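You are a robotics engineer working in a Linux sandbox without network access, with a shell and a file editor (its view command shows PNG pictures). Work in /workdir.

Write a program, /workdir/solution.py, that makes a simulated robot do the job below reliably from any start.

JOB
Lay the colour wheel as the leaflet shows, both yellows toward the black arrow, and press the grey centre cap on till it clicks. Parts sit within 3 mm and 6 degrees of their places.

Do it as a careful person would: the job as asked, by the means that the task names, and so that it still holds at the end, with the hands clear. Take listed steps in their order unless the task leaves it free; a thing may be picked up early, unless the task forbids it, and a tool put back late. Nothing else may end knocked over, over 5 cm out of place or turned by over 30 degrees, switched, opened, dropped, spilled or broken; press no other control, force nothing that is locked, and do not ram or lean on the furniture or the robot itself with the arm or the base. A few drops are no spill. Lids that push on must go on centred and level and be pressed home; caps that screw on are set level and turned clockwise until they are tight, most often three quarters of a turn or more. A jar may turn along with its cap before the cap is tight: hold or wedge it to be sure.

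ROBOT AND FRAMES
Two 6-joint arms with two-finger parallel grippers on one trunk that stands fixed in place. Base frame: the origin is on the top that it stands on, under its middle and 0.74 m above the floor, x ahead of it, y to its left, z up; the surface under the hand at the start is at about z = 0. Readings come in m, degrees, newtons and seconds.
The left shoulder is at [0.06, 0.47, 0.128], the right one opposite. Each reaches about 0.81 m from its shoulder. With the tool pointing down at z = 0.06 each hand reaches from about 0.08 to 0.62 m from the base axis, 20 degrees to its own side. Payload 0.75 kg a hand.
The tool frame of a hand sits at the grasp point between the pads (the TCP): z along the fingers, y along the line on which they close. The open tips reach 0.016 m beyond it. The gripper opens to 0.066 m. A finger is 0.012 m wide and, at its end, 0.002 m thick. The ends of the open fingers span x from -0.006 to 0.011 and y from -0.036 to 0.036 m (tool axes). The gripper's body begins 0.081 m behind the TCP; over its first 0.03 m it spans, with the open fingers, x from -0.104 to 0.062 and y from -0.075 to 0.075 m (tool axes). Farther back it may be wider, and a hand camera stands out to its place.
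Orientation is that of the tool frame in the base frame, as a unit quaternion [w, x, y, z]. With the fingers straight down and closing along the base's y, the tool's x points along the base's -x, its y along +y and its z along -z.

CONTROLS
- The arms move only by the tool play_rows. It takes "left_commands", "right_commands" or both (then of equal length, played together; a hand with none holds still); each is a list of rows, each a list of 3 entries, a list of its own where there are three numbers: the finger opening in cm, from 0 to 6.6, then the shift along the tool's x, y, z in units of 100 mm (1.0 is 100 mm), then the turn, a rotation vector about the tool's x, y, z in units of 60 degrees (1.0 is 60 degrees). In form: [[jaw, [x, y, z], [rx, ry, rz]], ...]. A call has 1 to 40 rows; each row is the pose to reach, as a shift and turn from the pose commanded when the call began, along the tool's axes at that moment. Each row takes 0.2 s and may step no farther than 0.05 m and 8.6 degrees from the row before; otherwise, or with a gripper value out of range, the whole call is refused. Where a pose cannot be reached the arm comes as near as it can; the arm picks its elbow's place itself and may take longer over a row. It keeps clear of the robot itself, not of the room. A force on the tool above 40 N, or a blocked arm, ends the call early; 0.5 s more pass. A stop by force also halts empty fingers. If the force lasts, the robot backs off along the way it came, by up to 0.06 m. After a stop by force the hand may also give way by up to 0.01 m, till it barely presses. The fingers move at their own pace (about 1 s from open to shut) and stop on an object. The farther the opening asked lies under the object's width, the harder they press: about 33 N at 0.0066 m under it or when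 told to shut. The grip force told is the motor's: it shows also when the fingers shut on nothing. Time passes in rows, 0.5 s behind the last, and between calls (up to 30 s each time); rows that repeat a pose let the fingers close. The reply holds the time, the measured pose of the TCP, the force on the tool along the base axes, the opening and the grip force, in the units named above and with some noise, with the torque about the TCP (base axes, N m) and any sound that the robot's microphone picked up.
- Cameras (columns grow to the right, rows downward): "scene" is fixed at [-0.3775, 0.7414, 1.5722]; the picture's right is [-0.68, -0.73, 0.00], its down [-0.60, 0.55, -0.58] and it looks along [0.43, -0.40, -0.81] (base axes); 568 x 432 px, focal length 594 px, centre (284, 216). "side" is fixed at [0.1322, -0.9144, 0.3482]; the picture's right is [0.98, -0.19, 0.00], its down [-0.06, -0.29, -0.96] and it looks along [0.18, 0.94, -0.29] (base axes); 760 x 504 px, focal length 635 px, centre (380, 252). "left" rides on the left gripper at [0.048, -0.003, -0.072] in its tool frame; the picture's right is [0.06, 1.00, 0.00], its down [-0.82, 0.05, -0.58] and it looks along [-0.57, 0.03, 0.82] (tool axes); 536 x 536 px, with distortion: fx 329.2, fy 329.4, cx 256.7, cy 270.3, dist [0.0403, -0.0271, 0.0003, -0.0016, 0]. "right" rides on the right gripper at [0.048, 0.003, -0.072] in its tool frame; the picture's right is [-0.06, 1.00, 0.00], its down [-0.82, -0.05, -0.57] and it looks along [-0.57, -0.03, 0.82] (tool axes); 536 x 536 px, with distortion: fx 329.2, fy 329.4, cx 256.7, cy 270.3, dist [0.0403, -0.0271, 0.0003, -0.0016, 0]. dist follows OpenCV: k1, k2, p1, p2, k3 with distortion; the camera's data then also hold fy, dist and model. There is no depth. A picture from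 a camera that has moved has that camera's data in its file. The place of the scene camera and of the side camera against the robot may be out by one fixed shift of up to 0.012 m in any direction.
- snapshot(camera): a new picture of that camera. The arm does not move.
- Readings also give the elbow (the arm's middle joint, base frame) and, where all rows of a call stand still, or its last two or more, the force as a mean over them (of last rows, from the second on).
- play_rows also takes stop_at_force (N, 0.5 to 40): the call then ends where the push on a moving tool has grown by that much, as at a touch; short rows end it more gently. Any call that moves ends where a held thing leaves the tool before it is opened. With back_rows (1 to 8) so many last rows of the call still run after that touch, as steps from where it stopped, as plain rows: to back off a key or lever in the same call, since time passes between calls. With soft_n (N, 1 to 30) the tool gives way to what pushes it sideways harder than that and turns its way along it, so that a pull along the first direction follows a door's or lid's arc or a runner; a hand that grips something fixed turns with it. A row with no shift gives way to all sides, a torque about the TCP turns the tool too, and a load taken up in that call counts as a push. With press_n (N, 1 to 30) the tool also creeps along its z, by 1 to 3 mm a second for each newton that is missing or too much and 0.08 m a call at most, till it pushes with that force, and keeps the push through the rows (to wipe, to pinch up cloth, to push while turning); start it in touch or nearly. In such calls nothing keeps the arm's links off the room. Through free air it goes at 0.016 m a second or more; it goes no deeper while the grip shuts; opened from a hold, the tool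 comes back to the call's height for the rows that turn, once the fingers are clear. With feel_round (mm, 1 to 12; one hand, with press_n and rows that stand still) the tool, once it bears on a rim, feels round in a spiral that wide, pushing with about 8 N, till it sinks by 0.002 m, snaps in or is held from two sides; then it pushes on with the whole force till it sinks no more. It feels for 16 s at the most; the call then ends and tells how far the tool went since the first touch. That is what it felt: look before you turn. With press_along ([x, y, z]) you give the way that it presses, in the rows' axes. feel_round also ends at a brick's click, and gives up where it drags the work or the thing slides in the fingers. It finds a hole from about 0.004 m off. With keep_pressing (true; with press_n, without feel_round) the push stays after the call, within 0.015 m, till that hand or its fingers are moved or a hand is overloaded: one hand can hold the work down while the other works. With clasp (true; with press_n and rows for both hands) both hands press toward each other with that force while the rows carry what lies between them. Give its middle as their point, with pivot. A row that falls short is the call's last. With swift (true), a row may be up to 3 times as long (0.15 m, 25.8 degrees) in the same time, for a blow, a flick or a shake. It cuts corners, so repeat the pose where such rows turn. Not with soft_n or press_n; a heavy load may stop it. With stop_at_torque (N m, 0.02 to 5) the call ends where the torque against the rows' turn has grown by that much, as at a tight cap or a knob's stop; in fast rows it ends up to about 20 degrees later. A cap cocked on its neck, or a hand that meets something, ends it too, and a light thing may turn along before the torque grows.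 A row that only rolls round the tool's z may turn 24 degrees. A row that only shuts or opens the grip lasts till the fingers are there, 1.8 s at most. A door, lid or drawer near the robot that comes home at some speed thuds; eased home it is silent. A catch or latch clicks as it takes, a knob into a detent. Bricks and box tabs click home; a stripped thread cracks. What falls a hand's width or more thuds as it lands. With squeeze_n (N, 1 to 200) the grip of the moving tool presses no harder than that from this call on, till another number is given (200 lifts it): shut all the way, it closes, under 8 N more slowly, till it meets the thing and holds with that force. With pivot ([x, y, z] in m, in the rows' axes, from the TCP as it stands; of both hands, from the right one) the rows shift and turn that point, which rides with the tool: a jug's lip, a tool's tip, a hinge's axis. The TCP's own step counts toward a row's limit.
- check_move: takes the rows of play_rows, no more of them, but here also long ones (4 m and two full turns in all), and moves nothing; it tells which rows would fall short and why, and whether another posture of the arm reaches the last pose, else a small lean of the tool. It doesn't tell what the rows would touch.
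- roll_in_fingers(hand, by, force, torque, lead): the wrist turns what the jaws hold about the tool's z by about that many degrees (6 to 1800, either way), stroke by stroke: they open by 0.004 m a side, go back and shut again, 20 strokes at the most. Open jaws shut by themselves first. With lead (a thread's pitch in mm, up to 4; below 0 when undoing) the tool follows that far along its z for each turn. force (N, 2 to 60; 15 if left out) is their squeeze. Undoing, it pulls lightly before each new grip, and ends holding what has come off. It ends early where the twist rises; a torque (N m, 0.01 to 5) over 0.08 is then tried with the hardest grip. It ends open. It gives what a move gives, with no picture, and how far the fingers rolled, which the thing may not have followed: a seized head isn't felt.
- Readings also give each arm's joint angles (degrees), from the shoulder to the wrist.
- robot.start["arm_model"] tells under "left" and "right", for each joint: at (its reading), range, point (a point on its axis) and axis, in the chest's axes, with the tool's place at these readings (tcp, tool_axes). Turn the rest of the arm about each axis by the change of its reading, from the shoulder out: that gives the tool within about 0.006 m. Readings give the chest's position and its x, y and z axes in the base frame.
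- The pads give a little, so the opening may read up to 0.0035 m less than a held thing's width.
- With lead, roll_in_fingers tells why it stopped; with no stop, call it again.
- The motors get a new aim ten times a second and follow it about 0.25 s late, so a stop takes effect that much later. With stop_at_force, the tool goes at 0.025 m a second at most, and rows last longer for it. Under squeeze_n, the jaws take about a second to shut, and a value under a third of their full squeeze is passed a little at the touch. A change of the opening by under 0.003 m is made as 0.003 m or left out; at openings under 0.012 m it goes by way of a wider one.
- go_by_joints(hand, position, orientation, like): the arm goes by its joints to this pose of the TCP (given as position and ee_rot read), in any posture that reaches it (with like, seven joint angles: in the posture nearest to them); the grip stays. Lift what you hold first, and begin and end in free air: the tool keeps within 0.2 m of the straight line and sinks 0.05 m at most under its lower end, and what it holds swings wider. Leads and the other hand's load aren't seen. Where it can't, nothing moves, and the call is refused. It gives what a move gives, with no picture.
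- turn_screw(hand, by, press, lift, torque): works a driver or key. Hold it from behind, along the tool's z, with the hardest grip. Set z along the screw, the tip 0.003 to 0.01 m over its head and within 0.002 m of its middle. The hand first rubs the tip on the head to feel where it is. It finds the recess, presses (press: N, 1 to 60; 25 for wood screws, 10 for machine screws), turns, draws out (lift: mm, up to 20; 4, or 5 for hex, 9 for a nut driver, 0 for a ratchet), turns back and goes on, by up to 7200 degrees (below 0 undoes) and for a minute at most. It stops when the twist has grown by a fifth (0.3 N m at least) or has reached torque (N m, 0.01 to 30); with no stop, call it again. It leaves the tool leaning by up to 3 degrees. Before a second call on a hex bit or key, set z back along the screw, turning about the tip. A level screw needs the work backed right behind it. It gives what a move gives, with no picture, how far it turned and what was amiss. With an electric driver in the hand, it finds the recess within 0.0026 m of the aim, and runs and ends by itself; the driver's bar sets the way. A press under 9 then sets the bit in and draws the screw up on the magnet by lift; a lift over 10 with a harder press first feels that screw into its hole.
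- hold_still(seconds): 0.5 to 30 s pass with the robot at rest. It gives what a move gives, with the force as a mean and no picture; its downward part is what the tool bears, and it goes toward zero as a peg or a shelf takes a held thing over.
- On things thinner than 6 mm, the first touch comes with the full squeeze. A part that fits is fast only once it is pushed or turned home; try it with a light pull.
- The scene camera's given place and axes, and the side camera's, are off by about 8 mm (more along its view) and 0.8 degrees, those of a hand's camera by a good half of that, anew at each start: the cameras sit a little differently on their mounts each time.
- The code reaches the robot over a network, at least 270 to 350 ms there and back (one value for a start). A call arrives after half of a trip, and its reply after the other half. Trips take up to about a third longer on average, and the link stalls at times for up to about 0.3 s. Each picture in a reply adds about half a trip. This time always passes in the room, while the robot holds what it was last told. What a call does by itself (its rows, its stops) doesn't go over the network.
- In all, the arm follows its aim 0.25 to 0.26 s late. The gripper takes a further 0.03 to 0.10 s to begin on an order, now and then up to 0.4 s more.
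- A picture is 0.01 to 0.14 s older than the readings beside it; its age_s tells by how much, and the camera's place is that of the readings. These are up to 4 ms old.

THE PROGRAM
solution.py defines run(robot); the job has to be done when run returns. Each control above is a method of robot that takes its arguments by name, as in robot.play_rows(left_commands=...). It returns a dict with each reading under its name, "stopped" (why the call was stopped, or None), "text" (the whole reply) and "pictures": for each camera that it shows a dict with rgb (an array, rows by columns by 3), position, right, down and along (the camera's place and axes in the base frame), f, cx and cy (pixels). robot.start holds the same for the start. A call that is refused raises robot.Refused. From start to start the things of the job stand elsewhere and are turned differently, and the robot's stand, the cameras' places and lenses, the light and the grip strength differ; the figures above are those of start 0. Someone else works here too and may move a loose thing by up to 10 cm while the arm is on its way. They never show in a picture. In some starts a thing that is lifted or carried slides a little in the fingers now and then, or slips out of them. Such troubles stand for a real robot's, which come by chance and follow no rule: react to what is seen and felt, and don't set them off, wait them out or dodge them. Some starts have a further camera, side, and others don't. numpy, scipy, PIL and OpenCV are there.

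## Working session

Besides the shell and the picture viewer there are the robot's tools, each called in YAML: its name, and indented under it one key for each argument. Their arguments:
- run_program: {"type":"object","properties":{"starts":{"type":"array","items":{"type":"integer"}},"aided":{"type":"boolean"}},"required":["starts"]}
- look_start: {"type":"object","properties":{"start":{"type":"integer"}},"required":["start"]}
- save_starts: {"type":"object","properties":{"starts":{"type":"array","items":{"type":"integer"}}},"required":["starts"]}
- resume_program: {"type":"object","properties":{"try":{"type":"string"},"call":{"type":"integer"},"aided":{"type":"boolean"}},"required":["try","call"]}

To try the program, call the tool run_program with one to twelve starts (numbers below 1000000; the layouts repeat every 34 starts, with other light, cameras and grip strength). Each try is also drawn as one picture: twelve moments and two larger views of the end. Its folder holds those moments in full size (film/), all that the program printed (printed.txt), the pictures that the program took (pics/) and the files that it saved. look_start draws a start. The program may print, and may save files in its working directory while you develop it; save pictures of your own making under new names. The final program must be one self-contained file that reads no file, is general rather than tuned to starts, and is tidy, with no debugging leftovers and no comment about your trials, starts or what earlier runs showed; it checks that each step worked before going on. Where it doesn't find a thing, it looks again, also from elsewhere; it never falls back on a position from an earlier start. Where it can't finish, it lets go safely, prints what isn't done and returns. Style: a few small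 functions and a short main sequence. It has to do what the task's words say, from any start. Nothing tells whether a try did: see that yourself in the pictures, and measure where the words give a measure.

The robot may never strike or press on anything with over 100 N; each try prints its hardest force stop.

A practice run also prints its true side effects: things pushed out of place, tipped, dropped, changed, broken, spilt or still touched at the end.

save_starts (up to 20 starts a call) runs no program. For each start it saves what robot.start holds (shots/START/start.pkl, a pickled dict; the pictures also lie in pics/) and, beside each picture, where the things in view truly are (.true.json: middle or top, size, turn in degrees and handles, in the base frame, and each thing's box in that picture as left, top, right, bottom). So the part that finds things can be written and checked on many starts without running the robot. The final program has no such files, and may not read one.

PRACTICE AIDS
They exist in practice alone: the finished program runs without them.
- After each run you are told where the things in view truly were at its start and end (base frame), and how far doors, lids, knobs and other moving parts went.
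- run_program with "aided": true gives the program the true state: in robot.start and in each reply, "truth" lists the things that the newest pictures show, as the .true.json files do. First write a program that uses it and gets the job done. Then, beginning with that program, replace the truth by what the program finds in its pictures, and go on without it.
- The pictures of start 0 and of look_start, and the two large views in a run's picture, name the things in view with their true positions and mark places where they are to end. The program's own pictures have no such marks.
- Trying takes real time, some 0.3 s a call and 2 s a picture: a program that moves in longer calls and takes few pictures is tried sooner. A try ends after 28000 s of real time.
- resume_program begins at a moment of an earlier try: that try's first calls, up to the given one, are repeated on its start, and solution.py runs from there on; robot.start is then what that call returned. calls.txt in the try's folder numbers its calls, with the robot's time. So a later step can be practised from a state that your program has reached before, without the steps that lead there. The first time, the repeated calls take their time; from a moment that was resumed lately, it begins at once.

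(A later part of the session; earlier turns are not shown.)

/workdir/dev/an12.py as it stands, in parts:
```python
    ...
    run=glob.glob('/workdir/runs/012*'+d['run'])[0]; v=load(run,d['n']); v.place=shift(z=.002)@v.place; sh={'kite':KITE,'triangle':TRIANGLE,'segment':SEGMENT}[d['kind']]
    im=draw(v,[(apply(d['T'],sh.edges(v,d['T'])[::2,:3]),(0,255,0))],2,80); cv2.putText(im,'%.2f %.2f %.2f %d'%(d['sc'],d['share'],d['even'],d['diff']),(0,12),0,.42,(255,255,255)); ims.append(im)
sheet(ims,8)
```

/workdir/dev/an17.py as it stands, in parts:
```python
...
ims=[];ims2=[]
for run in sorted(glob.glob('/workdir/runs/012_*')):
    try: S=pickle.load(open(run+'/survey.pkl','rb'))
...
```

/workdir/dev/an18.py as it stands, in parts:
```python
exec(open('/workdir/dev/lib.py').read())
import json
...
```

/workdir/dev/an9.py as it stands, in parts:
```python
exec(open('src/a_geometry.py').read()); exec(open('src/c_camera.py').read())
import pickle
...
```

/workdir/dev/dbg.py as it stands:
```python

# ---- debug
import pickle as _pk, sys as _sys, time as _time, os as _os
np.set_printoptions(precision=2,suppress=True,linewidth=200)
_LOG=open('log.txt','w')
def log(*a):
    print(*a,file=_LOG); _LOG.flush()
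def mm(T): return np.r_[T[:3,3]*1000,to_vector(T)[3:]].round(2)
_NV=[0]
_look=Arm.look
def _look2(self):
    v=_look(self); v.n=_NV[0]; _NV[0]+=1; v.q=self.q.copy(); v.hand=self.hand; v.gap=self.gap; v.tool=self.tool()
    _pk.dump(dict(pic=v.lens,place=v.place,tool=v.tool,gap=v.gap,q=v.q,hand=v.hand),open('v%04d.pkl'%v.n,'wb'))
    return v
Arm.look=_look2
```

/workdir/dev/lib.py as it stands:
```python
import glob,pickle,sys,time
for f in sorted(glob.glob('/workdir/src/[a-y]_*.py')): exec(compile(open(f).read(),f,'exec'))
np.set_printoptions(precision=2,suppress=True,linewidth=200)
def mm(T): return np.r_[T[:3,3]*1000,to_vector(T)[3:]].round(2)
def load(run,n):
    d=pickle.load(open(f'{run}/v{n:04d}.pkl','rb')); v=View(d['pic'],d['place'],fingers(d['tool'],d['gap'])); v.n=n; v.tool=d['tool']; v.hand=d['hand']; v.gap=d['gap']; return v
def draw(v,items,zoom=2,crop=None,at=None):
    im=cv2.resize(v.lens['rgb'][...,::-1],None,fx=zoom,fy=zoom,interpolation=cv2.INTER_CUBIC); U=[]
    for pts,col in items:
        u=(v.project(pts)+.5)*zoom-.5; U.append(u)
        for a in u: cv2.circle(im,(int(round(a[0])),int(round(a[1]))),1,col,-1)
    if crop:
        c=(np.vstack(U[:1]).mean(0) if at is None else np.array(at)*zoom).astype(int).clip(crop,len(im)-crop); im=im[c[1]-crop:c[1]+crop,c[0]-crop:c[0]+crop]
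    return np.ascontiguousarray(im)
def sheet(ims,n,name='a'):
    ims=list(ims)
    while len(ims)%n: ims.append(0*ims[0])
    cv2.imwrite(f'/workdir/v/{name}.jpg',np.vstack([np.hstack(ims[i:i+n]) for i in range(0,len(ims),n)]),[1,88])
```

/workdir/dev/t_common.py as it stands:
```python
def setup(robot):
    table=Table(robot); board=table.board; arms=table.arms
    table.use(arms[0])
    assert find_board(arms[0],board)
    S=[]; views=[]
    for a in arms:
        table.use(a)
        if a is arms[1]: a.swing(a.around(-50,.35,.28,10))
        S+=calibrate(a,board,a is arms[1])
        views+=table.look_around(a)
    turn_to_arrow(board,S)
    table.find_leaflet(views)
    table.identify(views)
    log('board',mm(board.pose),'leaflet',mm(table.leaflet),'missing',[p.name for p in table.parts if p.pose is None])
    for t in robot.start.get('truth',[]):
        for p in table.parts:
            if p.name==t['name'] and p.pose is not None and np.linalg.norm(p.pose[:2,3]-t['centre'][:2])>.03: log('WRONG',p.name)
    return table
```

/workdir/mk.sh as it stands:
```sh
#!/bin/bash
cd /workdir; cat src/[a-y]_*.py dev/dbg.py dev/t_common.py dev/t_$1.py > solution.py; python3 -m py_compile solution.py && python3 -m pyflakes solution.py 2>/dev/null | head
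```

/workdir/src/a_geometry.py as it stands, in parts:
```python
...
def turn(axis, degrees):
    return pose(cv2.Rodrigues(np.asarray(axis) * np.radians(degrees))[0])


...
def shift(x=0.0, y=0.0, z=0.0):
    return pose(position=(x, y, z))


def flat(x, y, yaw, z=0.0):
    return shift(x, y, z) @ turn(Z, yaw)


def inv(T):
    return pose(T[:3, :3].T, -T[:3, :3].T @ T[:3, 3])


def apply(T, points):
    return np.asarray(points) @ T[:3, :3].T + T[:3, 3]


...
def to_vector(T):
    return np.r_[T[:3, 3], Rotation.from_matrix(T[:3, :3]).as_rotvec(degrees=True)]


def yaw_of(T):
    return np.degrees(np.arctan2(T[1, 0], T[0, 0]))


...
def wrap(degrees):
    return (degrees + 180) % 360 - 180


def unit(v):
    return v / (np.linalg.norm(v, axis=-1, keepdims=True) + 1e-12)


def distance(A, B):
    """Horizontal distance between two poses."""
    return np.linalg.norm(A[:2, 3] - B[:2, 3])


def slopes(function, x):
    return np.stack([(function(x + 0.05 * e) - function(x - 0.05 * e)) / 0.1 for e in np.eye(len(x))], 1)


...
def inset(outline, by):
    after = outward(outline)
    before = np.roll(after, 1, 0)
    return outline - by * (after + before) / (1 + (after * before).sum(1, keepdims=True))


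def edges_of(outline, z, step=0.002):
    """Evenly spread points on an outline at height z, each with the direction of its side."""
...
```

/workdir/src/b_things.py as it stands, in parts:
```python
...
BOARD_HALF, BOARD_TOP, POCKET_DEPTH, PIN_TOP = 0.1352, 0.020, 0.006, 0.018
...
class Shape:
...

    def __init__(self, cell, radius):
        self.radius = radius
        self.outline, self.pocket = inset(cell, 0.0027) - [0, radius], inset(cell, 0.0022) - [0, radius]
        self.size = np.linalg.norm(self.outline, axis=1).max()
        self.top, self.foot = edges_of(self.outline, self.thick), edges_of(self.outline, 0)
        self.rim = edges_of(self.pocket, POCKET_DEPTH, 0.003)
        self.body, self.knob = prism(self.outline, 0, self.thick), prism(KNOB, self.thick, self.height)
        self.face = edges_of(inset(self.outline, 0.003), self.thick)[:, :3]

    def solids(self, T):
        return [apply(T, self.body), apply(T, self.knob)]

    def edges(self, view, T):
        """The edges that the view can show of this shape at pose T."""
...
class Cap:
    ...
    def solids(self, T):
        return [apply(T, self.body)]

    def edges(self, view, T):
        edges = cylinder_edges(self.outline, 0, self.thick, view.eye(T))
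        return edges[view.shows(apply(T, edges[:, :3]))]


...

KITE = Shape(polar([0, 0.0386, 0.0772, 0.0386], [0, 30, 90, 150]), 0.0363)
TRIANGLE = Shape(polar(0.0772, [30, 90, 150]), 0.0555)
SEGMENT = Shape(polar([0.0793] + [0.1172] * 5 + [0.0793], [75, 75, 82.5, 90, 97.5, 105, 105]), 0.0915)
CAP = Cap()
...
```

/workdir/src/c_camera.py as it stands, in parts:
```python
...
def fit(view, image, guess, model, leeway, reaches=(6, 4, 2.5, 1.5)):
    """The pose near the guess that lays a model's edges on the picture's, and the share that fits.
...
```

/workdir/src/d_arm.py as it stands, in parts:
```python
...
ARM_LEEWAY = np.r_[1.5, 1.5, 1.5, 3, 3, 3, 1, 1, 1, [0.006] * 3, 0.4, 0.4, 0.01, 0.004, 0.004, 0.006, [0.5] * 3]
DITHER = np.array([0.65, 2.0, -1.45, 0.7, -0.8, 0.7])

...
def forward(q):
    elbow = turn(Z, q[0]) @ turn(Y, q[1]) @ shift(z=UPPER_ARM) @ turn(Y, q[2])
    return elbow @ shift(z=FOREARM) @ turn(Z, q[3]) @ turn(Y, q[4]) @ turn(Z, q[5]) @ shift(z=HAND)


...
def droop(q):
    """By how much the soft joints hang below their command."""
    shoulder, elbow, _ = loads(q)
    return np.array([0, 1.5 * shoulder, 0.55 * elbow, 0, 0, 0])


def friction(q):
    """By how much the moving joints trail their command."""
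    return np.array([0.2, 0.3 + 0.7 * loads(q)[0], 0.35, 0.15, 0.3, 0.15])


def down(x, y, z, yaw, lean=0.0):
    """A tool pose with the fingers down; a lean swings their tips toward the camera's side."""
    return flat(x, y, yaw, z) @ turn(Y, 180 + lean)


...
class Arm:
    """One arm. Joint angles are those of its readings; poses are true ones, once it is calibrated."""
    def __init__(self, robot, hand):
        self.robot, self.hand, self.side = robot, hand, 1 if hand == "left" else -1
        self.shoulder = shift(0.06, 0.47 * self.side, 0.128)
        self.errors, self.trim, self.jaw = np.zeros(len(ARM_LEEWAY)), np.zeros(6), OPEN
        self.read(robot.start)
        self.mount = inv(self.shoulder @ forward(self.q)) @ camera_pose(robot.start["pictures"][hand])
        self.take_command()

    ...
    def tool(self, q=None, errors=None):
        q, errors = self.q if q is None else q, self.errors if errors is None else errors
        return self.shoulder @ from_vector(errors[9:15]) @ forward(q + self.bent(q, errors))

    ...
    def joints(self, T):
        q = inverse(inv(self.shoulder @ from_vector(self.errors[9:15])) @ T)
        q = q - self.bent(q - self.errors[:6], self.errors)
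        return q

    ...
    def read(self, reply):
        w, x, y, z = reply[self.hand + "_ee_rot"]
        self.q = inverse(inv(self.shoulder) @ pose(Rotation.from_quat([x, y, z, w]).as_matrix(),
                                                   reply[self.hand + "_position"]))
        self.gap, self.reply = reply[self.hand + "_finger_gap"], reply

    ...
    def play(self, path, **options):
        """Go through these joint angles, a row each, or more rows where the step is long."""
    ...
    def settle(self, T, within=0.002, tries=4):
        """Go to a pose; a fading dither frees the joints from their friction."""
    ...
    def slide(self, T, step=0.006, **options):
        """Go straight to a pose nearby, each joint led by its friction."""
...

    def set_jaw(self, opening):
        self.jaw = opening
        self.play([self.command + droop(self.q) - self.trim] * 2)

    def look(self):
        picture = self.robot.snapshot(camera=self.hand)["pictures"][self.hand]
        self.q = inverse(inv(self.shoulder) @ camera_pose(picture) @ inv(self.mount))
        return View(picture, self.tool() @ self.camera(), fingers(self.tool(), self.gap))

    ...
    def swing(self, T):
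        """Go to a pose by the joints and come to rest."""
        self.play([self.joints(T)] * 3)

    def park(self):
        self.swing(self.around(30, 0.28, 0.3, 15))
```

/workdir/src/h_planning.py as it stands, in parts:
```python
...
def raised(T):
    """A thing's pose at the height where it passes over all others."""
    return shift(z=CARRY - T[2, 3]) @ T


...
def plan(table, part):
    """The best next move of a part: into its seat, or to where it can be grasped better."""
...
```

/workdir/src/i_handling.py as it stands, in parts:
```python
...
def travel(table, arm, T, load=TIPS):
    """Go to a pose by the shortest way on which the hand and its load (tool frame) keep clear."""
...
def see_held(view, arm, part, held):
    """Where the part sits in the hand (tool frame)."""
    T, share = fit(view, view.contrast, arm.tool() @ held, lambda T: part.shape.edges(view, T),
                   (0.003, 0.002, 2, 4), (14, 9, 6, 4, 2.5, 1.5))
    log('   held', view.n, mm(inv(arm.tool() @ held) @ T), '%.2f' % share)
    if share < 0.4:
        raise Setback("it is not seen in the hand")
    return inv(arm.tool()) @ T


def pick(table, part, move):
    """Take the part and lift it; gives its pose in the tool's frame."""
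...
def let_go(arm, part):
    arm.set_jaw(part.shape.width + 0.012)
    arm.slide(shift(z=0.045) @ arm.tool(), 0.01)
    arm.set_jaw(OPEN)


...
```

run_program:
  starts: [10]
  aided: true

```text
start 10: the program ran to its end; ended at 100 s after 107 calls; force stops 0; side effects: none; picture: runs/016_start10/film.png
truly, at the start (base frame, m): colour wheel board middle [0.39, 0.0, 0.019], turned -90.0 degrees; yellow kite middle [0.419, 0.267, 0.014], turned -109.0 degrees; red kite middle [0.29, 0.317, 0.014], turned -98.0 degrees; blue kite middle [0.094, 0.305, 0.014], turned 76.0 degrees; orange triangle middle [0.387, -0.19, 0.014], turned 12.0 degrees; violet triangle middle [0.346, -0.467, 0.014], turned 1.0 degrees; green triangle middle [0.506, -0.299, 0.014], turned -67.0 degrees; yellow segment middle [0.194, -0.138, 0.014], turned 30.0 degrees; amber segment middle [0.55, 0.305, 0.014], turned -157.0 degrees; orange segment middle [0.371, -0.374, 0.014], turned 23.0 degrees; scarlet segment middle [0.15, 0.08, 0.014], turned 39.0 degrees; red segment middle [0.442, 0.389, 0.014], turned -100.0 degrees; magenta segment middle [0.281, -0.293, 0.014], turned 85.0 degrees; violet segment middle [0.182, 0.26, 0.014], turned -38.0 degrees; indigo segment middle [0.506, -0.444, 0.014], turned 106.0 degrees; blue segment middle [0.557, 0.218, 0.014], turned -98.0 degrees
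truly, at the end (base frame, m): colour wheel board middle [0.39, 0.0, 0.019], turned -90.0 degrees; yellow kite middle [0.419, 0.267, 0.014], turned -109.0 degrees; red kite middle [0.29, 0.317, 0.014], turned -98.0 degrees; blue kite middle [0.094, 0.305, 0.014], turned 76.0 degrees; orange triangle middle [0.387, -0.19, 0.014], turned 12.0 degrees; violet triangle middle [0.346, -0.467, 0.014], turned 1.0 degrees; green triangle middle [0.506, -0.299, 0.014], turned -67.0 degrees; yellow segment middle [0.194, -0.138, 0.014], turned 30.0 degrees; amber segment middle [0.55, 0.305, 0.014], turned -157.0 degrees; orange segment middle [0.371, -0.374, 0.014], turned 23.0 degrees; scarlet segment middle [0.15, 0.08, 0.014], turned 39.0 degrees; red segment middle [0.442, 0.389, 0.014], turned -100.0 degrees; magenta segment middle [0.281, -0.293, 0.014], turned 85.0 degrees; violet segment middle [0.182, 0.26, 0.014], turned -38.0 degrees; indigo segment middle [0.506, -0.444, 0.014], turned 106.0 degrees; blue segment middle [0.557, 0.218, 0.014], turned -98.0 degrees
```

```bash
cd /workdir && cut -c1-420 runs/016_start10/log.txt | sed 's/  */ /g'
```

```text
hold [-0.07 0.23 -0.37 0.19 0.3 -0.25] [-2.9, 4.5, -3.4] [-0.23, -0.1, 0.01]
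hold [-0.07 0.2 -0.37 0.19 0.29 -0.25] [-3.6, 4.5, -2.6] [-0.22, -0.09, 0.05]
hold [-0.08 0.21 -0.42 0.19 0.32 -0.26] [-2.7, 3.9, -2.3] [-0.18, -0.11, 0.0]
hold [-0.09 0.13 -0.32 0.18 0.27 -0.27] [-2.2, 3.6, -1.6] [-0.15, -0.04, 0.03]
hold [-0.1 0.14 -0.37 0.19 0.29 -0.27] [-1.5, 2.8, -1.2] [-0.13, -0.05, -0.01]
zero [-0.1 0.13 -0.38 0.19 0.29 -0.28] [-1.1, 2.1, -1.6] [-0.17, -0.05, -0.01]
zero [-0.1 0.12 -0.38 0.19 0.3 -0.28] [-1.6, 2.0, -1.2] [-0.11, -0.08, 0.05]
zero [-0.1 0.11 -0.39 0.19 0.3 -0.28] [-0.6, 1.8, -1.5] [-0.11, -0.05, 0.01]
zero [-0.09 0.15 -0.45 0.21 0.33 -0.26] [-0.5, 2.3, -1.7] [-0.1, 0.0, 0.0]
zero [-0.08 0.16 -0.47 0.21 0.33 -0.25] [-0.2, 2.0, -2.0] [-0.11, -0.08, -0.01]
zero [-0.08 0.18 -0.53 0.21 0.36 -0.25] [-0.1, 1.0, -0.9] [-0.09, -0.03, -0.01]
tinyrot [-0.08 0.17 -0.54 0.22 0.37 -0.25] [-0.2, 0.7, -1.2] [-0.04, 0.01, 0.01]
tinyrot [-0.08 0.15 -0.5 0.22 0.35 -0.25] [2.3, -4.3, 1.8] [0.05, 0.09, 0.03]
tinyrot [-0.09 0.14 -0.48 0.22 0.35 -0.26] [1.9, -0.9, -1.0] [-0.13, -0.06, 0.01]
tinyrot [-0.09 0.14 -0.48 0.22 0.36 -0.26] [3.2, -5.7, 1.3] [0.13, 0.07, 0.02]
tinyrot [-0.08 0.12 -0.43 0.22 0.33 -0.25] [2.9, -5.8, 1.7] [0.1, 0.1, 0.02]
tinyrot [-0.08 0.13 -0.44 0.22 0.34 -0.26] [2.7, -3.5, 0.5] [0.08, 0.05, 0.01]
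tinyrot [-0.08 0.11 -0.39 0.22 0.32 -0.26] [2.6, -4.4, 0.9] [0.08, 0.04, 0.03]
tinyrot [-0.07 0.09 -0.35 0.22 0.31 -0.25] [4.4, -6.6, 1.5] [0.13, 0.12, 0.02]
tinyz [-0.07 0.1 -0.35 0.22 0.3 -0.25] [2.4, -4.0, 0.4] [-0.03, 0.0, -0.01]
tinyz [-0.07 0.1 -0.35 0.23 0.31 -0.25] [1.9, -2.8, 0.5] [-0.02, 0.0, -0.02]
tinyz [-0.06 0.08 -0.33 0.23 0.31 -0.25] [1.9, -3.2, 0.4] [-0.06, 0.01, 0.01]
tinyz [-0.07 0.07 -0.31 0.23 0.31 -0.25] [1.7, -2.5, 1.4] [-0.04, 0.03, 0.03]
tinyz [-0.07 0.06 -0.31 0.23 0.32 -0.25] [-2.5, 3.6, -1.3] [-0.05, -0.02, 0.0]
tinyz [-0.07 0.09 -0.37 0.23 0.32 -0.25] [-1.7, 3.7, -1.5] [-0.06, -0.06, -0.01]
tinyz [-0.07 0.08 -0.36 0.23 0.32 -0.25] [4.1, -5.7, 2.2] [0.19, 0.11, -0.02]
tinyz [-0.07 0.05 -0.3 0.23 0.3 -0.26] [4.5, -5.2, 1.1] [0.13, 0.08, 0.0]
1mm+back [-0.07 0.04 -0.23 0.23 0.16 -0.25] [1.6, -3.4, 1.3] [-0.03, -0.01, 0.0]
1mm+back [-0.07 0.05 -0.23 0.23 0.16 -0.25] [2.2, -3.0, 0.7] [0.0, -0.01, 0.04]
1mm+back [-0.07 0.04 -0.21 0.23 0.16 -0.25] [2.5, -3.8, 0.5] [0.0, 0.02, 0.0]
1mm+back [-0.07 0.04 -0.21 0.23 0.17 -0.25] [2.3, -2.1, 0.8] [-0.02, 0.0, 0.02]
1mm+back [-0.08 0.07 -0.29 0.24 0.35 -0.24] [-7.6, 8.8, -3.2] [-0.24, -0.16, 0.02]
1mm+back [-0.08 0.09 -0.36 0.24 0.37 -0.24] [-0.4, 1.6, -0.7] [0.05, 0.04, -0.02]
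1mm+back [-0.07 0.06 -0.28 0.24 0.32 -0.24] [5.4, -8.7, 1.9] [0.24, 0.15, 0.0]
1mm+back [-0.07 0.06 -0.2 0.24 0.16 -0.23] [4.0, -4.8, 0.4] [0.01, 0.01, 0.01]
1mm+back6 [-0.07 0.04 -0.14 0.24 0.15 -0.24] [3.6, -5.6, 1.3] [0.07, 0.08, 0.03]
1mm+back6 [-0.06 -0. -0.05 0.23 0.11 -0.24] [3.4, -3.7, 1.3] [0.1, 0.04, 0.03]
1mm+back6 [-0.06 -0.01 -0.04 0.23 0.12 -0.25] [2.6, -4.0, 0.4] [-0.04, -0.02, 0.01]
1mm+back6 [-0.06 -0.01 -0.07 0.23 0.16 -0.25] [-4.3, 5.8, -3.1] [-0.15, -0.15, -0.03]
1mm+back6 [-0.06 0.01 -0.14 0.24 0.18 -0.25] [-2.6, 4.2, -1.6] [-0.06, -0.02, -0.01]
1mm+back6 [-0.06 -0.01 -0.11 0.23 0.17 -0.24] [4.1, -6.3, 1.7] [0.11, 0.12, -0.01]
1mm+back6 [-0.06 -0.04 -0.01 0.23 0.06 -0.24] [3.2, -5.6, 1.2] [0.07, 0.04, 0.01]
1mm+back6 [-0.06 -0.02 -0.1 0.24 0.22 -0.25] [-6.3, 8.7, -3.1] [-0.22, -0.14, 0.02]
1mm [-0.06 -0.03 0.02 0.24 0.03 -0.25] [2.0, -3.0, 1.6] [0.15, 0.13, 0.03]
1mm [-0.06 -0.02 0. 0.23 0.05 -0.24] [1.4, -1.8, 0.1] [-0.14, -0.06, -0.02]
1mm [-0.06 -0.06 0.06 0.24 0.03 -0.25] [4.6, -5.3, 1.1] [0.1, 0.09, 0.03]
1mm [-0.06 -0.05 0.05 0.24 0.04 -0.25] [1.8, -3.1, -0.7] [-0.04, -0.04, 0.01]
1mm [-0.05 -0.06 0.08 0.24 0.04 -0.24] [4.2, -7.0, 2.4] [0.15, 0.08, 0.0]
1mm [-0.06 -0.07 0.11 0.24 0.03 -0.25] [1.9, -4.0, 0.8] [-0.04, -0.02, 0.0]
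1mm [-0.06 -0.07 0.09 0.24 0.05 -0.25] [-2.8, 4.7, -1.2] [-0.01, -0.04, -0.03]
1mm [-0.06 -0.08 0.09 0.24 0.09 -0.24] [-5.6, 6.9, -2.8] [-0.23, -0.13, -0.01]
```

```bash
cd /workdir && cat > dev/show.py <<'EOF'
exec(open('/workdir/dev/lib.py').read())
run=glob.glob('/workdir/runs/'+sys.argv[1])[0]; ims=[]
for n in sys.argv[2:]:
    v=load(run,int(n)); im=np.ascontiguousarray(v.lens['rgb'][...,::-1]); cv2.putText(im,n,(5,20),0,.7,(255,255,255),2); ims.append(im)
sheet(ims,min(3,len(ims)))
EOF
python3 dev/show.py 014_start10 55 57 73 60 85 98
```

```text
(no output)
```

View /workdir/v/a.jpg

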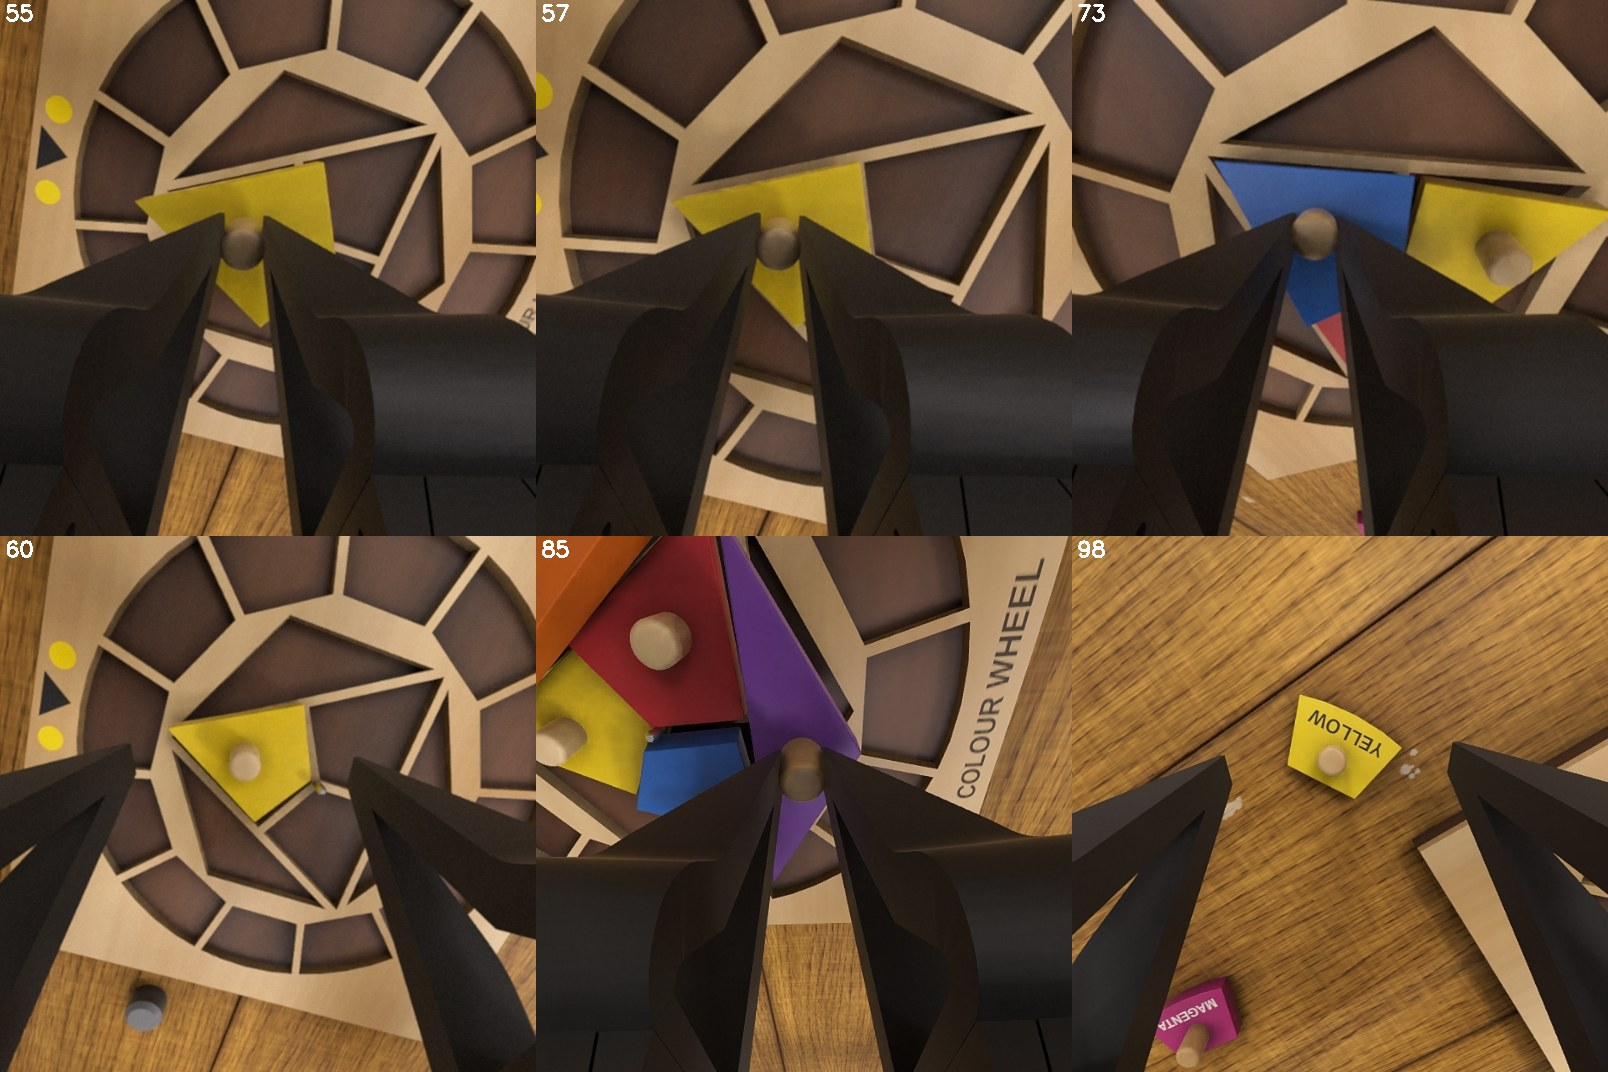

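```bash
cd /workdir && cat > dev/t_stiff.py <<'EOF'
def run(robot):
    arms=[Arm(robot,h) for h in('left','right')]
    arms[1].park(); a=arms[0]; rng=np.random.default_rng(1)
    b=[t for t in robot.start['truth'] if 'board' in t['name']][0]['centre']
    T=down(b[0]-.12,b[1]+.12,.09,-50,10); a.jaw=0.0
    a.swing(T); a.slide(shift(z=-.065)@T); a.slide(shift(z=-.07)@T)
    q0=a.joints(shift(z=-.075)@T); D=[]
    for k in range(40):
        try: a.play([q0+rng.uniform(-1,1,6)*[.8,1.2,1.5,1.5,1.5,1.5]]*2)
        except Stopped: continue
        r=a.reply; W=np.r_[r['left_ft_force'],r['left_ft_torque']]
        def f(q):
            return np.r_[forward(q)[:3,3],np.radians(to_vector(forward(q)@inv(forward(a.q)))[3:])]
        J=slopes(f,a.q)*57.296
        D.append(np.r_[a.command+droop(a.q)-a.q,-J.T@W])
    D=np.array(D); log(a.q)
    for j in range(6):
        p=np.polyfit(np.radians(D[:,j]),D[:,6+j],1); log(j,'K %.1f c %.2f'%tuple(p),'rms %.3f'%np.std(np.polyval(p,np.radians(D[:,j]))-D[:,6+j]),'range',D[:,j].min().round(2),D[:,j].max().round(2))
    a.slide(T)
EOF
./mk.sh stiff
```

```text
(no output)
```

run_program:
  starts: [10,44]
  aided: true

```text
start 10: the program ran to its end; ended at 70 s after 51 calls; force stops 4, the hardest at 44 N; side effects: none; picture: runs/017_start10/film.png
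truly, at the start (base frame, m): colour wheel board middle [0.39, 0.0, 0.019], turned -90.0 degrees; yellow kite middle [0.419, 0.267, 0.014], turned -109.0 degrees; red kite middle [0.29, 0.317, 0.014], turned -98.0 degrees; blue kite middle [0.094, 0.305, 0.014], turned 76.0 degrees; orange triangle middle [0.387, -0.19, 0.014], turned 12.0 degrees; violet triangle middle [0.346, -0.467, 0.014], turned 1.0 degrees; green triangle middle [0.506, -0.299, 0.014], turned -67.0 degrees; yellow segment middle [0.194, -0.138, 0.014], turned 30.0 degrees; amber segment middle [0.55, 0.305, 0.014], turned -157.0 degrees; orange segment middle [0.371, -0.374, 0.014], turned 23.0 degrees; scarlet segment middle [0.15, 0.08, 0.014], turned 39.0 degrees; red segment middle [0.442, 0.389, 0.014], turned -100.0 degrees; magenta segment middle [0.281, -0.293, 0.014], turned 85.0 degrees; violet segment middle [0.182, 0.26, 0.014], turned -38.0 degrees; indigo segment middle [0.506, -0.444, 0.014], turned 106.0 degrees; blue segment middle [0.557, 0.218, 0.014], turned -98.0 degrees
truly, at the end (base frame, m): colour wheel board middle [0.39, 0.0, 0.019], turned -90.0 degrees; yellow kite middle [0.419, 0.267, 0.014], turned -109.0 degrees; red kite middle [0.29, 0.317, 0.014], turned -98.0 degrees; blue kite middle [0.094, 0.305, 0.014], turned 76.0 degrees; orange triangle middle [0.387, -0.19, 0.014], turned 12.0 degrees; violet triangle middle [0.346, -0.467, 0.014], turned 1.0 degrees; green triangle middle [0.506, -0.299, 0.014], turned -67.0 degrees; yellow segment middle [0.194, -0.138, 0.014], turned 30.0 degrees; amber segment middle [0.55, 0.305, 0.014], turned -157.0 degrees; orange segment middle [0.371, -0.374, 0.014], turned 23.0 degrees; scarlet segment middle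 [0.15, 0.08, 0.014], turned 39.0 degrees; red segment middle [0.442, 0.389, 0.014], turned -100.0 degrees; magenta segment middle [0.281, -0.293, 0.014], turned 85.0 degrees; violet segment middle [0.182, 0.26, 0.014], turned -38.0 degrees; indigo segment middle [0.506, -0.444, 0.014], turned 106.0 degrees; blue segment middle [0.557, 0.218, 0.014], turned -98.0 degrees

start 44: the program ran to its end; ended at 73 s after 52 calls; force stops 5, the hardest at 48 N; side effects: none; picture: runs/017_start44/film.png
truly, at the start (base frame, m): colour wheel board middle [0.39, 0.0, 0.019], turned -90.0 degrees; yellow kite middle [0.419, 0.267, 0.014], turned -109.0 degrees; red kite middle [0.29, 0.317, 0.014], turned -98.0 degrees; blue kite middle [0.094, 0.305, 0.014], turned 76.0 degrees; orange triangle middle [0.387, -0.19, 0.014], turned 12.0 degrees; violet triangle middle [0.346, -0.467, 0.014], turned 1.0 degrees; green triangle middle [0.506, -0.299, 0.014], turned -67.0 degrees; yellow segment middle [0.194, -0.138, 0.014], turned 30.0 degrees; amber segment middle [0.55, 0.305, 0.014], turned -157.0 degrees; orange segment middle [0.371, -0.374, 0.014], turned 23.0 degrees; scarlet segment middle [0.15, 0.08, 0.014], turned 39.0 degrees; red segment middle [0.442, 0.389, 0.014], turned -100.0 degrees; magenta segment middle [0.281, -0.293, 0.014], turned 85.0 degrees; violet segment middle [0.182, 0.26, 0.014], turned -38.0 degrees; indigo segment middle [0.506, -0.444, 0.014], turned 106.0 degrees; blue segment middle [0.557, 0.218, 0.014], turned -98.0 degrees
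truly, at the end (base frame, m): colour wheel board middle [0.39, 0.0, 0.019], turned -90.0 degrees; yellow kite middle [0.419, 0.267, 0.014], turned -109.0 degrees; red kite middle [0.29, 0.317, 0.014], turned -98.0 degrees; blue kite middle [0.094, 0.305, 0.014], turned 76.0 degrees; orange triangle middle [0.387, -0.19, 0.014], turned 12.0 degrees; violet triangle middle [0.346, -0.467, 0.014], turned 1.0 degrees; green triangle middle [0.506, -0.299, 0.014], turned -67.0 degrees; yellow segment middle [0.194, -0.138, 0.014], turned 30.0 degrees; amber segment middle [0.55, 0.305, 0.014], turned -157.0 degrees; orange segment middle [0.371, -0.374, 0.014], turned 23.0 degrees; scarlet segment middle [0.15, 0.08, 0.014], turned 39.0 degrees; red segment middle [0.442, 0.389, 0.014], turned -100.0 degrees; magenta segment middle [0.281, -0.293, 0.014], turned 85.0 degrees; violet segment middle [0.182, 0.26, 0.014], turned -38.0 degrees; indigo segment middle [0.506, -0.444, 0.014], turned 106.0 degrees; blue segment middle [0.557, 0.218, 0.014], turned -98.0 degrees
```

```bash
cd /workdir && cat runs/017_*/log.txt
```

```text
[-58.39  35.44  82.78  -0.86  68.55  -8.8 ]
0 K 63.9 c -0.11 rms 0.288 range -0.91 1.03
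1 K 212.7 c 1.55 rms 1.640 range 1.48 3.47
2 K 297.7 c -0.51 rms 1.368 range 0.06 2.45
3 K 52.1 c 0.03 rms 0.166 range -0.6 0.82
4 K 116.2 c -0.06 rms 1.262 range -1.81 0.87
5 K 7.1 c 0.01 rms 0.042 range -0.64 0.65
[-58.39  35.46  82.78  -1.13  68.5   -8.64]
0 K 62.9 c 0.02 rms 0.232 range -0.95 1.1
1 K 191.2 c 2.17 rms 1.689 range 1.51 3.63
2 K 279.3 c 0.22 rms 1.426 range -0.19 2.31
3 K 45.9 c 0.05 rms 0.176 range -0.55 1.07
4 K 122.6 c -0.60 rms 1.304 range -1.34 0.92
5 K 6.5 c 0.01 rms 0.044 range -0.47 0.76
```

```bash
cd /workdir && python3 - <<'EOF'
p='dev/t_stiff.py'; s=open(p).read()
s=s.replace("q0=a.joints(shift(z=-.075)@T)","q0=a.joints(shift(z=-.068)@T)").replace("[.8,1.2,1.5,1.5,1.5,1.5]]*2","[.8,.6,.8,.8,.8,1]]*3").replace("range(40)","range(30)")
s=s.replace("-J.T@W])","-J.T@W]); log(D[-1][[1,2,4]],D[-1][[7,8,10]],W,(a.tool()[:3,3]-T[:3,3])*1000)")
open(p,'w').write(s)
EOF
./mk.sh stiff
```

```text
(no output)
```

run_program:
  starts: [10]
  aided: true

```text
start 10: the program ran to its end; ended at 59 s after 37 calls; force stops 0; side effects: none; picture: runs/018_start10/film.png
truly, at the start (base frame, m): colour wheel board middle [0.39, 0.0, 0.019], turned -90.0 degrees; yellow kite middle [0.419, 0.267, 0.014], turned -109.0 degrees; red kite middle [0.29, 0.317, 0.014], turned -98.0 degrees; blue kite middle [0.094, 0.305, 0.014], turned 76.0 degrees; orange triangle middle [0.387, -0.19, 0.014], turned 12.0 degrees; violet triangle middle [0.346, -0.467, 0.014], turned 1.0 degrees; green triangle middle [0.506, -0.299, 0.014], turned -67.0 degrees; yellow segment middle [0.194, -0.138, 0.014], turned 30.0 degrees; amber segment middle [0.55, 0.305, 0.014], turned -157.0 degrees; orange segment middle [0.371, -0.374,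 0.014], turned 23.0 degrees; scarlet segment middle [0.15, 0.08, 0.014], turned 39.0 degrees; red segment middle [0.442, 0.389, 0.014], turned -100.0 degrees; magenta segment middle [0.281, -0.293, 0.014], turned 85.0 degrees; violet segment middle [0.182, 0.26, 0.014], turned -38.0 degrees; indigo segment middle [0.506, -0.444, 0.014], turned 106.0 degrees; blue segment middle [0.557, 0.218, 0.014], turned -98.0 degrees
truly, at the end (base frame, m): colour wheel board middle [0.39, 0.0, 0.019], turned -90.0 degrees; yellow kite middle [0.419, 0.267, 0.014], turned -109.0 degrees; red kite middle [0.29, 0.317, 0.014], turned -98.0 degrees; blue kite middle [0.094, 0.305, 0.014], turned 76.0 degrees; orange triangle middle [0.387, -0.19, 0.014], turned 12.0 degrees; violet triangle middle [0.346, -0.467, 0.014], turned 1.0 degrees; green triangle middle [0.506, -0.299, 0.014], turned -67.0 degrees; yellow segment middle [0.194, -0.138, 0.014], turned 30.0 degrees; amber segment middle [0.55, 0.305, 0.014], turned -157.0 degrees; orange segment middle [0.371, -0.374, 0.014], turned 23.0 degrees; scarlet segment middle [0.15, 0.08, 0.014], turned 39.0 degrees; red segment middle [0.442, 0.389, 0.014], turned -100.0 degrees; magenta segment middle [0.281, -0.293, 0.014], turned 85.0 degrees; violet segment middle [0.182, 0.26, 0.014], turned -38.0 degrees; indigo segment middle [0.506, -0.444, 0.014], turned 106.0 degrees; blue segment middle [0.557, 0.218, 0.014], turned -98.0 degrees
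```

```bash
cd /workdir && sed 's/  */ /g' runs/018_*/log.txt
```

```text
[ 2.14 0.17 -1.37] [ 7.46 -0.43 -4.07] [-9. 13. 22.3 0.17 0.26 0.01] [ 1.4 -3.2 -53. ]
[ 1.44 0.89 -0.72] [ 7.02 3.51 -1.03] [-0.9 1. 17.9 0.22 0.08 -0.07] [ 1.6 -3.3 -53. ]
[ 1.97 0.43 -1.4 ] [ 8.43 2.1 -2.76] [-4.6 7.6 23.2 0.23 0.26 0. ] [ 1.6 -4.2 -52.9]
[ 1.55 0.84 -0.43] [7.02 5.23 0.2 ] [ 4. -2.9 16.6 0.25 0.06 0.02] [ 1.6 -4.1 -52.9]
[ 2.09 0.52 -0.93] [ 8.58 3.01 -1.98] [-4.5 4.8 22.4 0.1 -0.01 -0.02] [ 1.7 -4.2 -52.9]
[ 1.35 0.69 -0.29] [ 5.89 3.49 -0.39] [ 0.3 -0.5 14.4 0. 0.19 0.06] [ 1.6 -4.2 -52.8]
[ 1.85 0.4 -0.22] [ 6.46 2.34 -1.17] [-0.3 5.8 16.1 -0.16 -0.28 -0.02] [ 1.6 -4.1 -52.9]
[ 1.52 1.03 -0.44] [6.87 4.66 0.05] [ 0.7 -2.6 16.1 -0.05 0.1 0.03] [ 1.6 -4.2 -52.9]
[ 2.24 0.7 -0.82] [10.74 5.78 -1.23] [-0.2 0.8 27. 0.23 0.25 0.06] [ 1.6 -4.2 -52.9]
[1.35 1.02 0.22] [6.84 7.02 1.59] [ 5.3 -9.7 14.6 0.12 0.17 0.05] [ 1.5 -4.3 -52.8]
[1.26 0.68 0.16] [ 3.91 1.6 -0.44] [-1.8 2.1 9.2 -0.27 -0.25 -0.04] [ 1.5 -4.3 -52.8]
[ 2.04 0.91 -0.89] [ 8.29 2.12 -2.23] [-4.2 8.5 21.6 -0.26 -0.03 0.08] [ 1.5 -4.3 -52.8]
[ 1.78 0.5 -0.02] [ 6.93 4.13 -0.43] [ 0.2 -0.7 16.9 0.12 0. -0.03] [ 1.7 -4.1 -52.9]
[2.31 0.67 0.06] [ 8.01 4.29 -0.66] [-1.1 0.7 19.4 -0.18 0.07 0. ] [ 1.6 -4.1 -52.9]
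[ 1.32 0.93 -0.58] [7.41 6.31 0.77] [ 3.2 -6.9 16.9 0.21 0.13 0. ] [ 1.6 -4.1 -52.9]
[ 1.45 0.24 -0.76] [ 4.32 -0.76 -2.41] [-5.5 10.1 12.5 -0.18 -0.1 0.01] [ 1.6 -4.1 -52.9]
[ 2.04 0.18 -0.03] [ 6.88 1.72 -1.81] [-3.2 7.5 17.8 -0.25 -0.11 0.06] [ 1.5 -4.3 -52.9]
[ 2. 0.93 -0.29] [ 8.36 4.25 -0.85] [-2.9 0.6 20.4 -0.08 -0.11 -0.03] [ 1.7 -4.2 -52.9]
[ 1.44 0.2 -0.86] [ 4.95 -1.03 -3.02] [-8.3 10.7 14.8 -0.05 -0.04 0.02] [ 1.9 -4.6 -52.8]
[ 1.29 0.39 -0.17] [ 5.4 3.19 -0.44] [ 0.6 -0.4 13.4 0.11 0.19 0.01] [ 2. -4.7 -52.9]
[ 2.18 0.91 -0.46] [11.01 6.55 -0.76] [ 0.5 -1.2 27. 0.16 0.24 0.05] [ 2. -4.6 -52.9]
[ 1.4 0.23 -0.6 ] [ 6.84 2.67 -1.59] [ 0. 4.5 18.2 0.24 0.25 0.1 ] [ 2.2 -5. -52.9]
[ 2.03 1.16 -0.25] [10.37 7.65 0.36] [ 1.8 -6.3 24.2 0.14 0.18 0.05] [ 2.3 -5.1 -52.9]
[ 1.64 0.08 -0.72] [ 7.19 2.05 -2.18] [-3.4 5.7 19.6 0.29 0.17 -0.06] [ 2.9 -5.8 -53. ]
[ 1.99 0.44 -0.13] [ 6.81 1.54 -1.89] [-4.4 7.4 17.6 -0.3 -0.06 0.1 ] [ 3. -6.1 -53. ]
[ 1.44 0.6 -1.01] [ 6.98 1.64 -2.16] [-5.9 5.9 18.7 -0.04 0.14 0.1 ] [ 3. -6.1 -52.9]
[ 1.51 0.35 -0.37] [ 6.57 3.04 -1.12] [-0.8 2. 16.9 0.16 0.21 0.05] [ 3. -6.1 -53. ]
[ 1.9 0.78 -0.29] [ 9.18 4.77 -1.12] [-1.1 0.9 23. 0.22 0.1 -0.02] [ 3.1 -6.1 -53. ]
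[2.24 1.19 0.04] [10.51 6.82 -0.17] [ 3. -1.6 24.9 0.03 0.12 0.02] [ 3.1 -6. -53. ]
[1.37 0.42 0.01] [ 5.76 1.37 -1.51] [-3.6 6.1 14.7 -0.24 -0.18 -0.01] [ 3.1 -6.2 -53. ]
[-58.4 35.74 82.43 -1.57 69.92 -7.71]
0 K 63.9 c -0.09 rms 0.224 range -0.74 0.84
1 K 224.6 c 0.55 rms 1.126 range 1.26 2.31
2 K 332.1 c -0.22 rms 1.326 range 0.08 1.19
3 K 36.4 c 0.08 rms 0.183 range -0.45 0.68
4 K 109.9 c -0.28 rms 0.858 range -1.4 0.22
5 K 3.3 c 0.01 rms 0.035 range -0.52 0.54
```

```bash
cd /workdir && python3 - <<'EOF'
p='src/d_arm.py'; s=open(p).read()
s=s.replace('''DITHER = np''','''STIFFNESS = np.radians([63, 220, 320, 50, 115, 7])
DITHER = np''')
s=s.replace('''    def set_jaw(self, opening):''','''    def pushing(self, T, held, force):
        """The joint command that has a held thing, at pose T, push with a force (N)."""
        q = self.joints(T @ inv(held))
        levers = np.degrees(slopes(lambda q: (self.tool(q) @ held)[:3, 3], q))
        return q + force @ levers / STIFFNESS + [0, friction(q)[1], 0, 0, 0, 0]

    def set_jaw(self, opening):''')
open(p,'w').write(s)
p='src/b_things.py'; s=open(p).read()
s=s.replace('''    def __init__(self, cell, radius):
        self.radius = radius
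''','''    def __init__(self, cell, radius, leading):
        self.radius = radius
''')
s=s.replace('''        self.face = edges_of(inset(self.outline, 0.003), self.thick)[:, :3]
''','''        self.face = edges_of(inset(self.outline, 0.003), self.thick)[:, :3]
        ways = unit(self.pocket - self.outline)
        self.corners = [flat(*self.outline[i], np.degrees(np.arctan2(*ways[i, ::-1]))) for i in leading]
''')
s=s.replace("150]), 0.0363)","150]), 0.0363, (1, 3))").replace("150]), 0.0555)","150]), 0.0555, (1,))").replace("105]), 0.0915)","105]), 0.0915, (0, 1, 5, 6))")
open(p,'w').write(s)
p='src/c_camera.py'; s=open(p).read()
s=s.rstrip()+'''


def best_fit(view, image, guess, model, leeway):
    """The best of a fit from close by and of fits from farther off."""
    best = guess, 0.0
    for first in (3, 1, 0):
        found = fit(view, image, guess, model, leeway, (12, 7, 4, 2.5, 2, 1.5)[first:])
        best = found if found[1] > best[1] else best
        if best[1] > 0.93:
            break
    return best


'''
open(p,'w').write(s)
p='src/i_handling.py'; s=open(p).read()
s=s.replace('''fit(view, view.contrast, arm.tool() @ held, lambda T: part.shape.edges(view, T),
                   (0.003, 0.002, 2, 4), (14, 9, 6, 4, 2.5, 1.5))''','''best_fit(view, view.contrast, arm.tool() @ held, lambda T: part.shape.edges(view, T), (0.002, 0.002, 1.5, 3))''')
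open(p,'w').write(s)
EOF
cat > dev/t_put.py <<'EOF'
def measure(table,arm,part,held):
    view=arm.look()
    held=see_held(view,arm,part,held); T=arm.tool()@held
    B,share=best_fit(view,view.pale,table.board.pose,lambda B: table.board.edges(view,B,part.shape.solids(T)),(0.003,0.001,.3,1))
    log('   board',mm(inv(table.board.pose)@B),'%.2f'%share,' part in seat',mm(inv(B@part.seat)@T))
    table.board.pose=flat(*B[:2,3],yaw_of(B),BOARD_TOP)
    return held,B@part.seat
def dipped(seat,corner,back,depth,tilt):
    return seat@corner@shift(-back,0,POCKET_DEPTH-depth)@turn(Y,tilt)@inv(corner)
def insert(table,arm,part,held,seat,corner,off,push=3,side=1.5,fz=2,tilt=6):
    def rel(): 
        T=arm.tool()@held; e=mm(inv(seat@corner)@T@corner); return e
    arm.settle(dipped(seat,corner,.004,-.022,tilt)@inv(held),.0015)
    held,seat=measure(table,arm,part,held)
    aim=seat@off
    for k in range(4):
        arm.slide(dipped(aim,corner,.002,-.002,tilt)@inv(held)); log('    low',rel())
        if distance(arm.tool()@held,dipped(aim,corner,.002,-.002,tilt))<.001: break
    R=(seat@corner)[:3,:3]
    arm.play([arm.pushing(dipped(aim,corner,.002,d,tilt),held,R@[0,0,-f]) for d,f in((0,0),(.0015,0),(.003,fz/2),(.003,fz))]); log('    dip',rel())
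    arm.play([arm.pushing(dipped(aim,corner,.002*max(0,1-k/6),.003+.001*k/12,tilt-2*k/12),held,R@[push*min(1,k/6),side*[0,1,0,-1][k%4],-fz]) for k in range(1,13)]); log('    push',rel())
    arm.play([arm.pushing(dipped(aim,corner,0,.004+.002*min(1,k/10),(tilt-2)*max(0,1-k/10)),held,R@[push*(1-k/16),side*[0,1,0,-1][k%4],-fz-2*k/16]) for k in range(1,17)]); log('    level',rel(),arm.reply[arm.hand+'_ft_force'])
    held,seat=measure(table,arm,part,held)
    return held,seat
def put(table,part,move,held):
    arm=move.arm; rng=np.random.default_rng(_NV[0])
    travel(table,arm,raised(move.goal)@inv(held),apply(held,part.shape.body))
    held,seat=measure(table,arm,part,held)
    n=0
    for k in range(8):
        cs=sorted(part.shape.corners,key=lambda c:-arm.joints(dipped(seat,c,0,0,6)@inv(held))[2]); corner=cs[k%len(cs)]
        off=flat(*rng.normal(0,.0005,2),rng.normal(0,.2)); log('  try',k,'corner heading',round(wrap(yaw_of(seat@corner)-arm.q[0])),mm(off))
        held,seat=insert(table,arm,part,held,seat,corner,off)
        e=mm(inv(seat)@arm.tool()@held); ok=e[2]<1.3 and np.hypot(*e[3:5])<2
        log('OUT',part.name,k,ok,e)
        if ok and k>=2: break
        arm.slide(shift(z=.025)@arm.tool())
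    let_go(arm,part)
    view=arm.look()
    T,sh=best_fit(view,view.contrast,seat,lambda T: part.shape.edges(view,T),(.003,.004,4,4))
    B,share=best_fit(view,view.pale,table.board.pose,lambda B: table.board.edges(view,B,part.shape.solids(T)),(0.003,0.002,.5,1))
    log('RESULT',view.n,part.name,mm(inv(B@part.seat)@T),'%.2f %.2f'%(sh,share))
    part.seated=True
def run(robot):
    table=setup(robot)
    for part in table.parts[:10]:
        while part.pose is not None and not part.seated:
            move=plan(table,part); log(part.name,move.arm.hand,move.final,mm(move.grasp)[3:],move.arm.joints(move.goal@move.grasp).round())
            try:
                held=pick(table,part,move)
                (put if move.final else lay_down)(table,part,move,held)
            except (Setback,Stopped) as e:
                log('FAIL',repr(e),move.arm.reply['text'][:100]); let_go(move.arm,part); break
    for a in table.arms: a.park()
EOF
./mk.sh put
```

```text
(no output)
```

run_program:
  starts: [10]
  aided: true

```text
start 10: the program ran to its end; ended at 1577 s after 727 calls; force stops 0; side effects: none; picture: runs/019_start10/film.png
truly, at the start (base frame, m): colour wheel board middle [0.39, 0.0, 0.019], turned -90.0 degrees; yellow kite middle [0.419, 0.267, 0.014], turned -109.0 degrees; red kite middle [0.29, 0.317, 0.014], turned -98.0 degrees; blue kite middle [0.094, 0.305, 0.014], turned 76.0 degrees; orange triangle middle [0.387, -0.19, 0.014], turned 12.0 degrees; violet triangle middle [0.346, -0.467, 0.014], turned 1.0 degrees; green triangle middle [0.506, -0.299, 0.014], turned -67.0 degrees; yellow segment middle [0.194, -0.138, 0.014], turned 30.0 degrees; amber segment middle [0.55, 0.305, 0.014], turned -157.0 degrees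; orange segment middle [0.371, -0.374, 0.014], turned 23.0 degrees; scarlet segment middle [0.15, 0.08, 0.014], turned 39.0 degrees; red segment middle [0.442, 0.389, 0.014], turned -100.0 degrees; magenta segment middle [0.281, -0.293, 0.014], turned 85.0 degrees; violet segment middle [0.182, 0.26, 0.014], turned -38.0 degrees; indigo segment middle [0.506, -0.444, 0.014], turned 106.0 degrees; blue segment middle [0.557, 0.218, 0.014], turned -98.0 degrees
truly, at the end (base frame, m): colour wheel board middle [0.392, 0.002, 0.019], turned -90.0 degrees; yellow kite middle [0.43, 0.001, 0.03], turned -90.0 degrees; red kite middle [0.374, -0.031, 0.03], turned 150.0 degrees; blue kite middle [0.374, 0.033, 0.03], turned 30.0 degrees; orange triangle middle [0.421, -0.048, 0.03], turned -150.0 degrees; violet triangle middle [0.335, 0.002, 0.03], turned 90.0 degrees; green triangle middle [0.421, 0.052, 0.03], turned -30.0 degrees; yellow segment middle [0.489, 0.002, 0.033], turned -90.0 degrees; amber segment middle [0.477, -0.046, 0.03], turned -120.0 degrees; orange segment middle [0.442, -0.082, 0.03], turned -149.0 degrees; scarlet segment middle [0.393, -0.094, 0.03], turned -180.0 degrees; red segment middle [0.442, 0.389, 0.014], turned -100.0 degrees; magenta segment middle [0.281, -0.293, 0.014], turned 85.0 degrees; violet segment middle [0.182, 0.26, 0.014], turned -38.0 degrees; indigo segment middle [0.506, -0.444, 0.014], turned 106.0 degrees; blue segment middle [0.557, 0.218, 0.014], turned -98.0 degrees
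```

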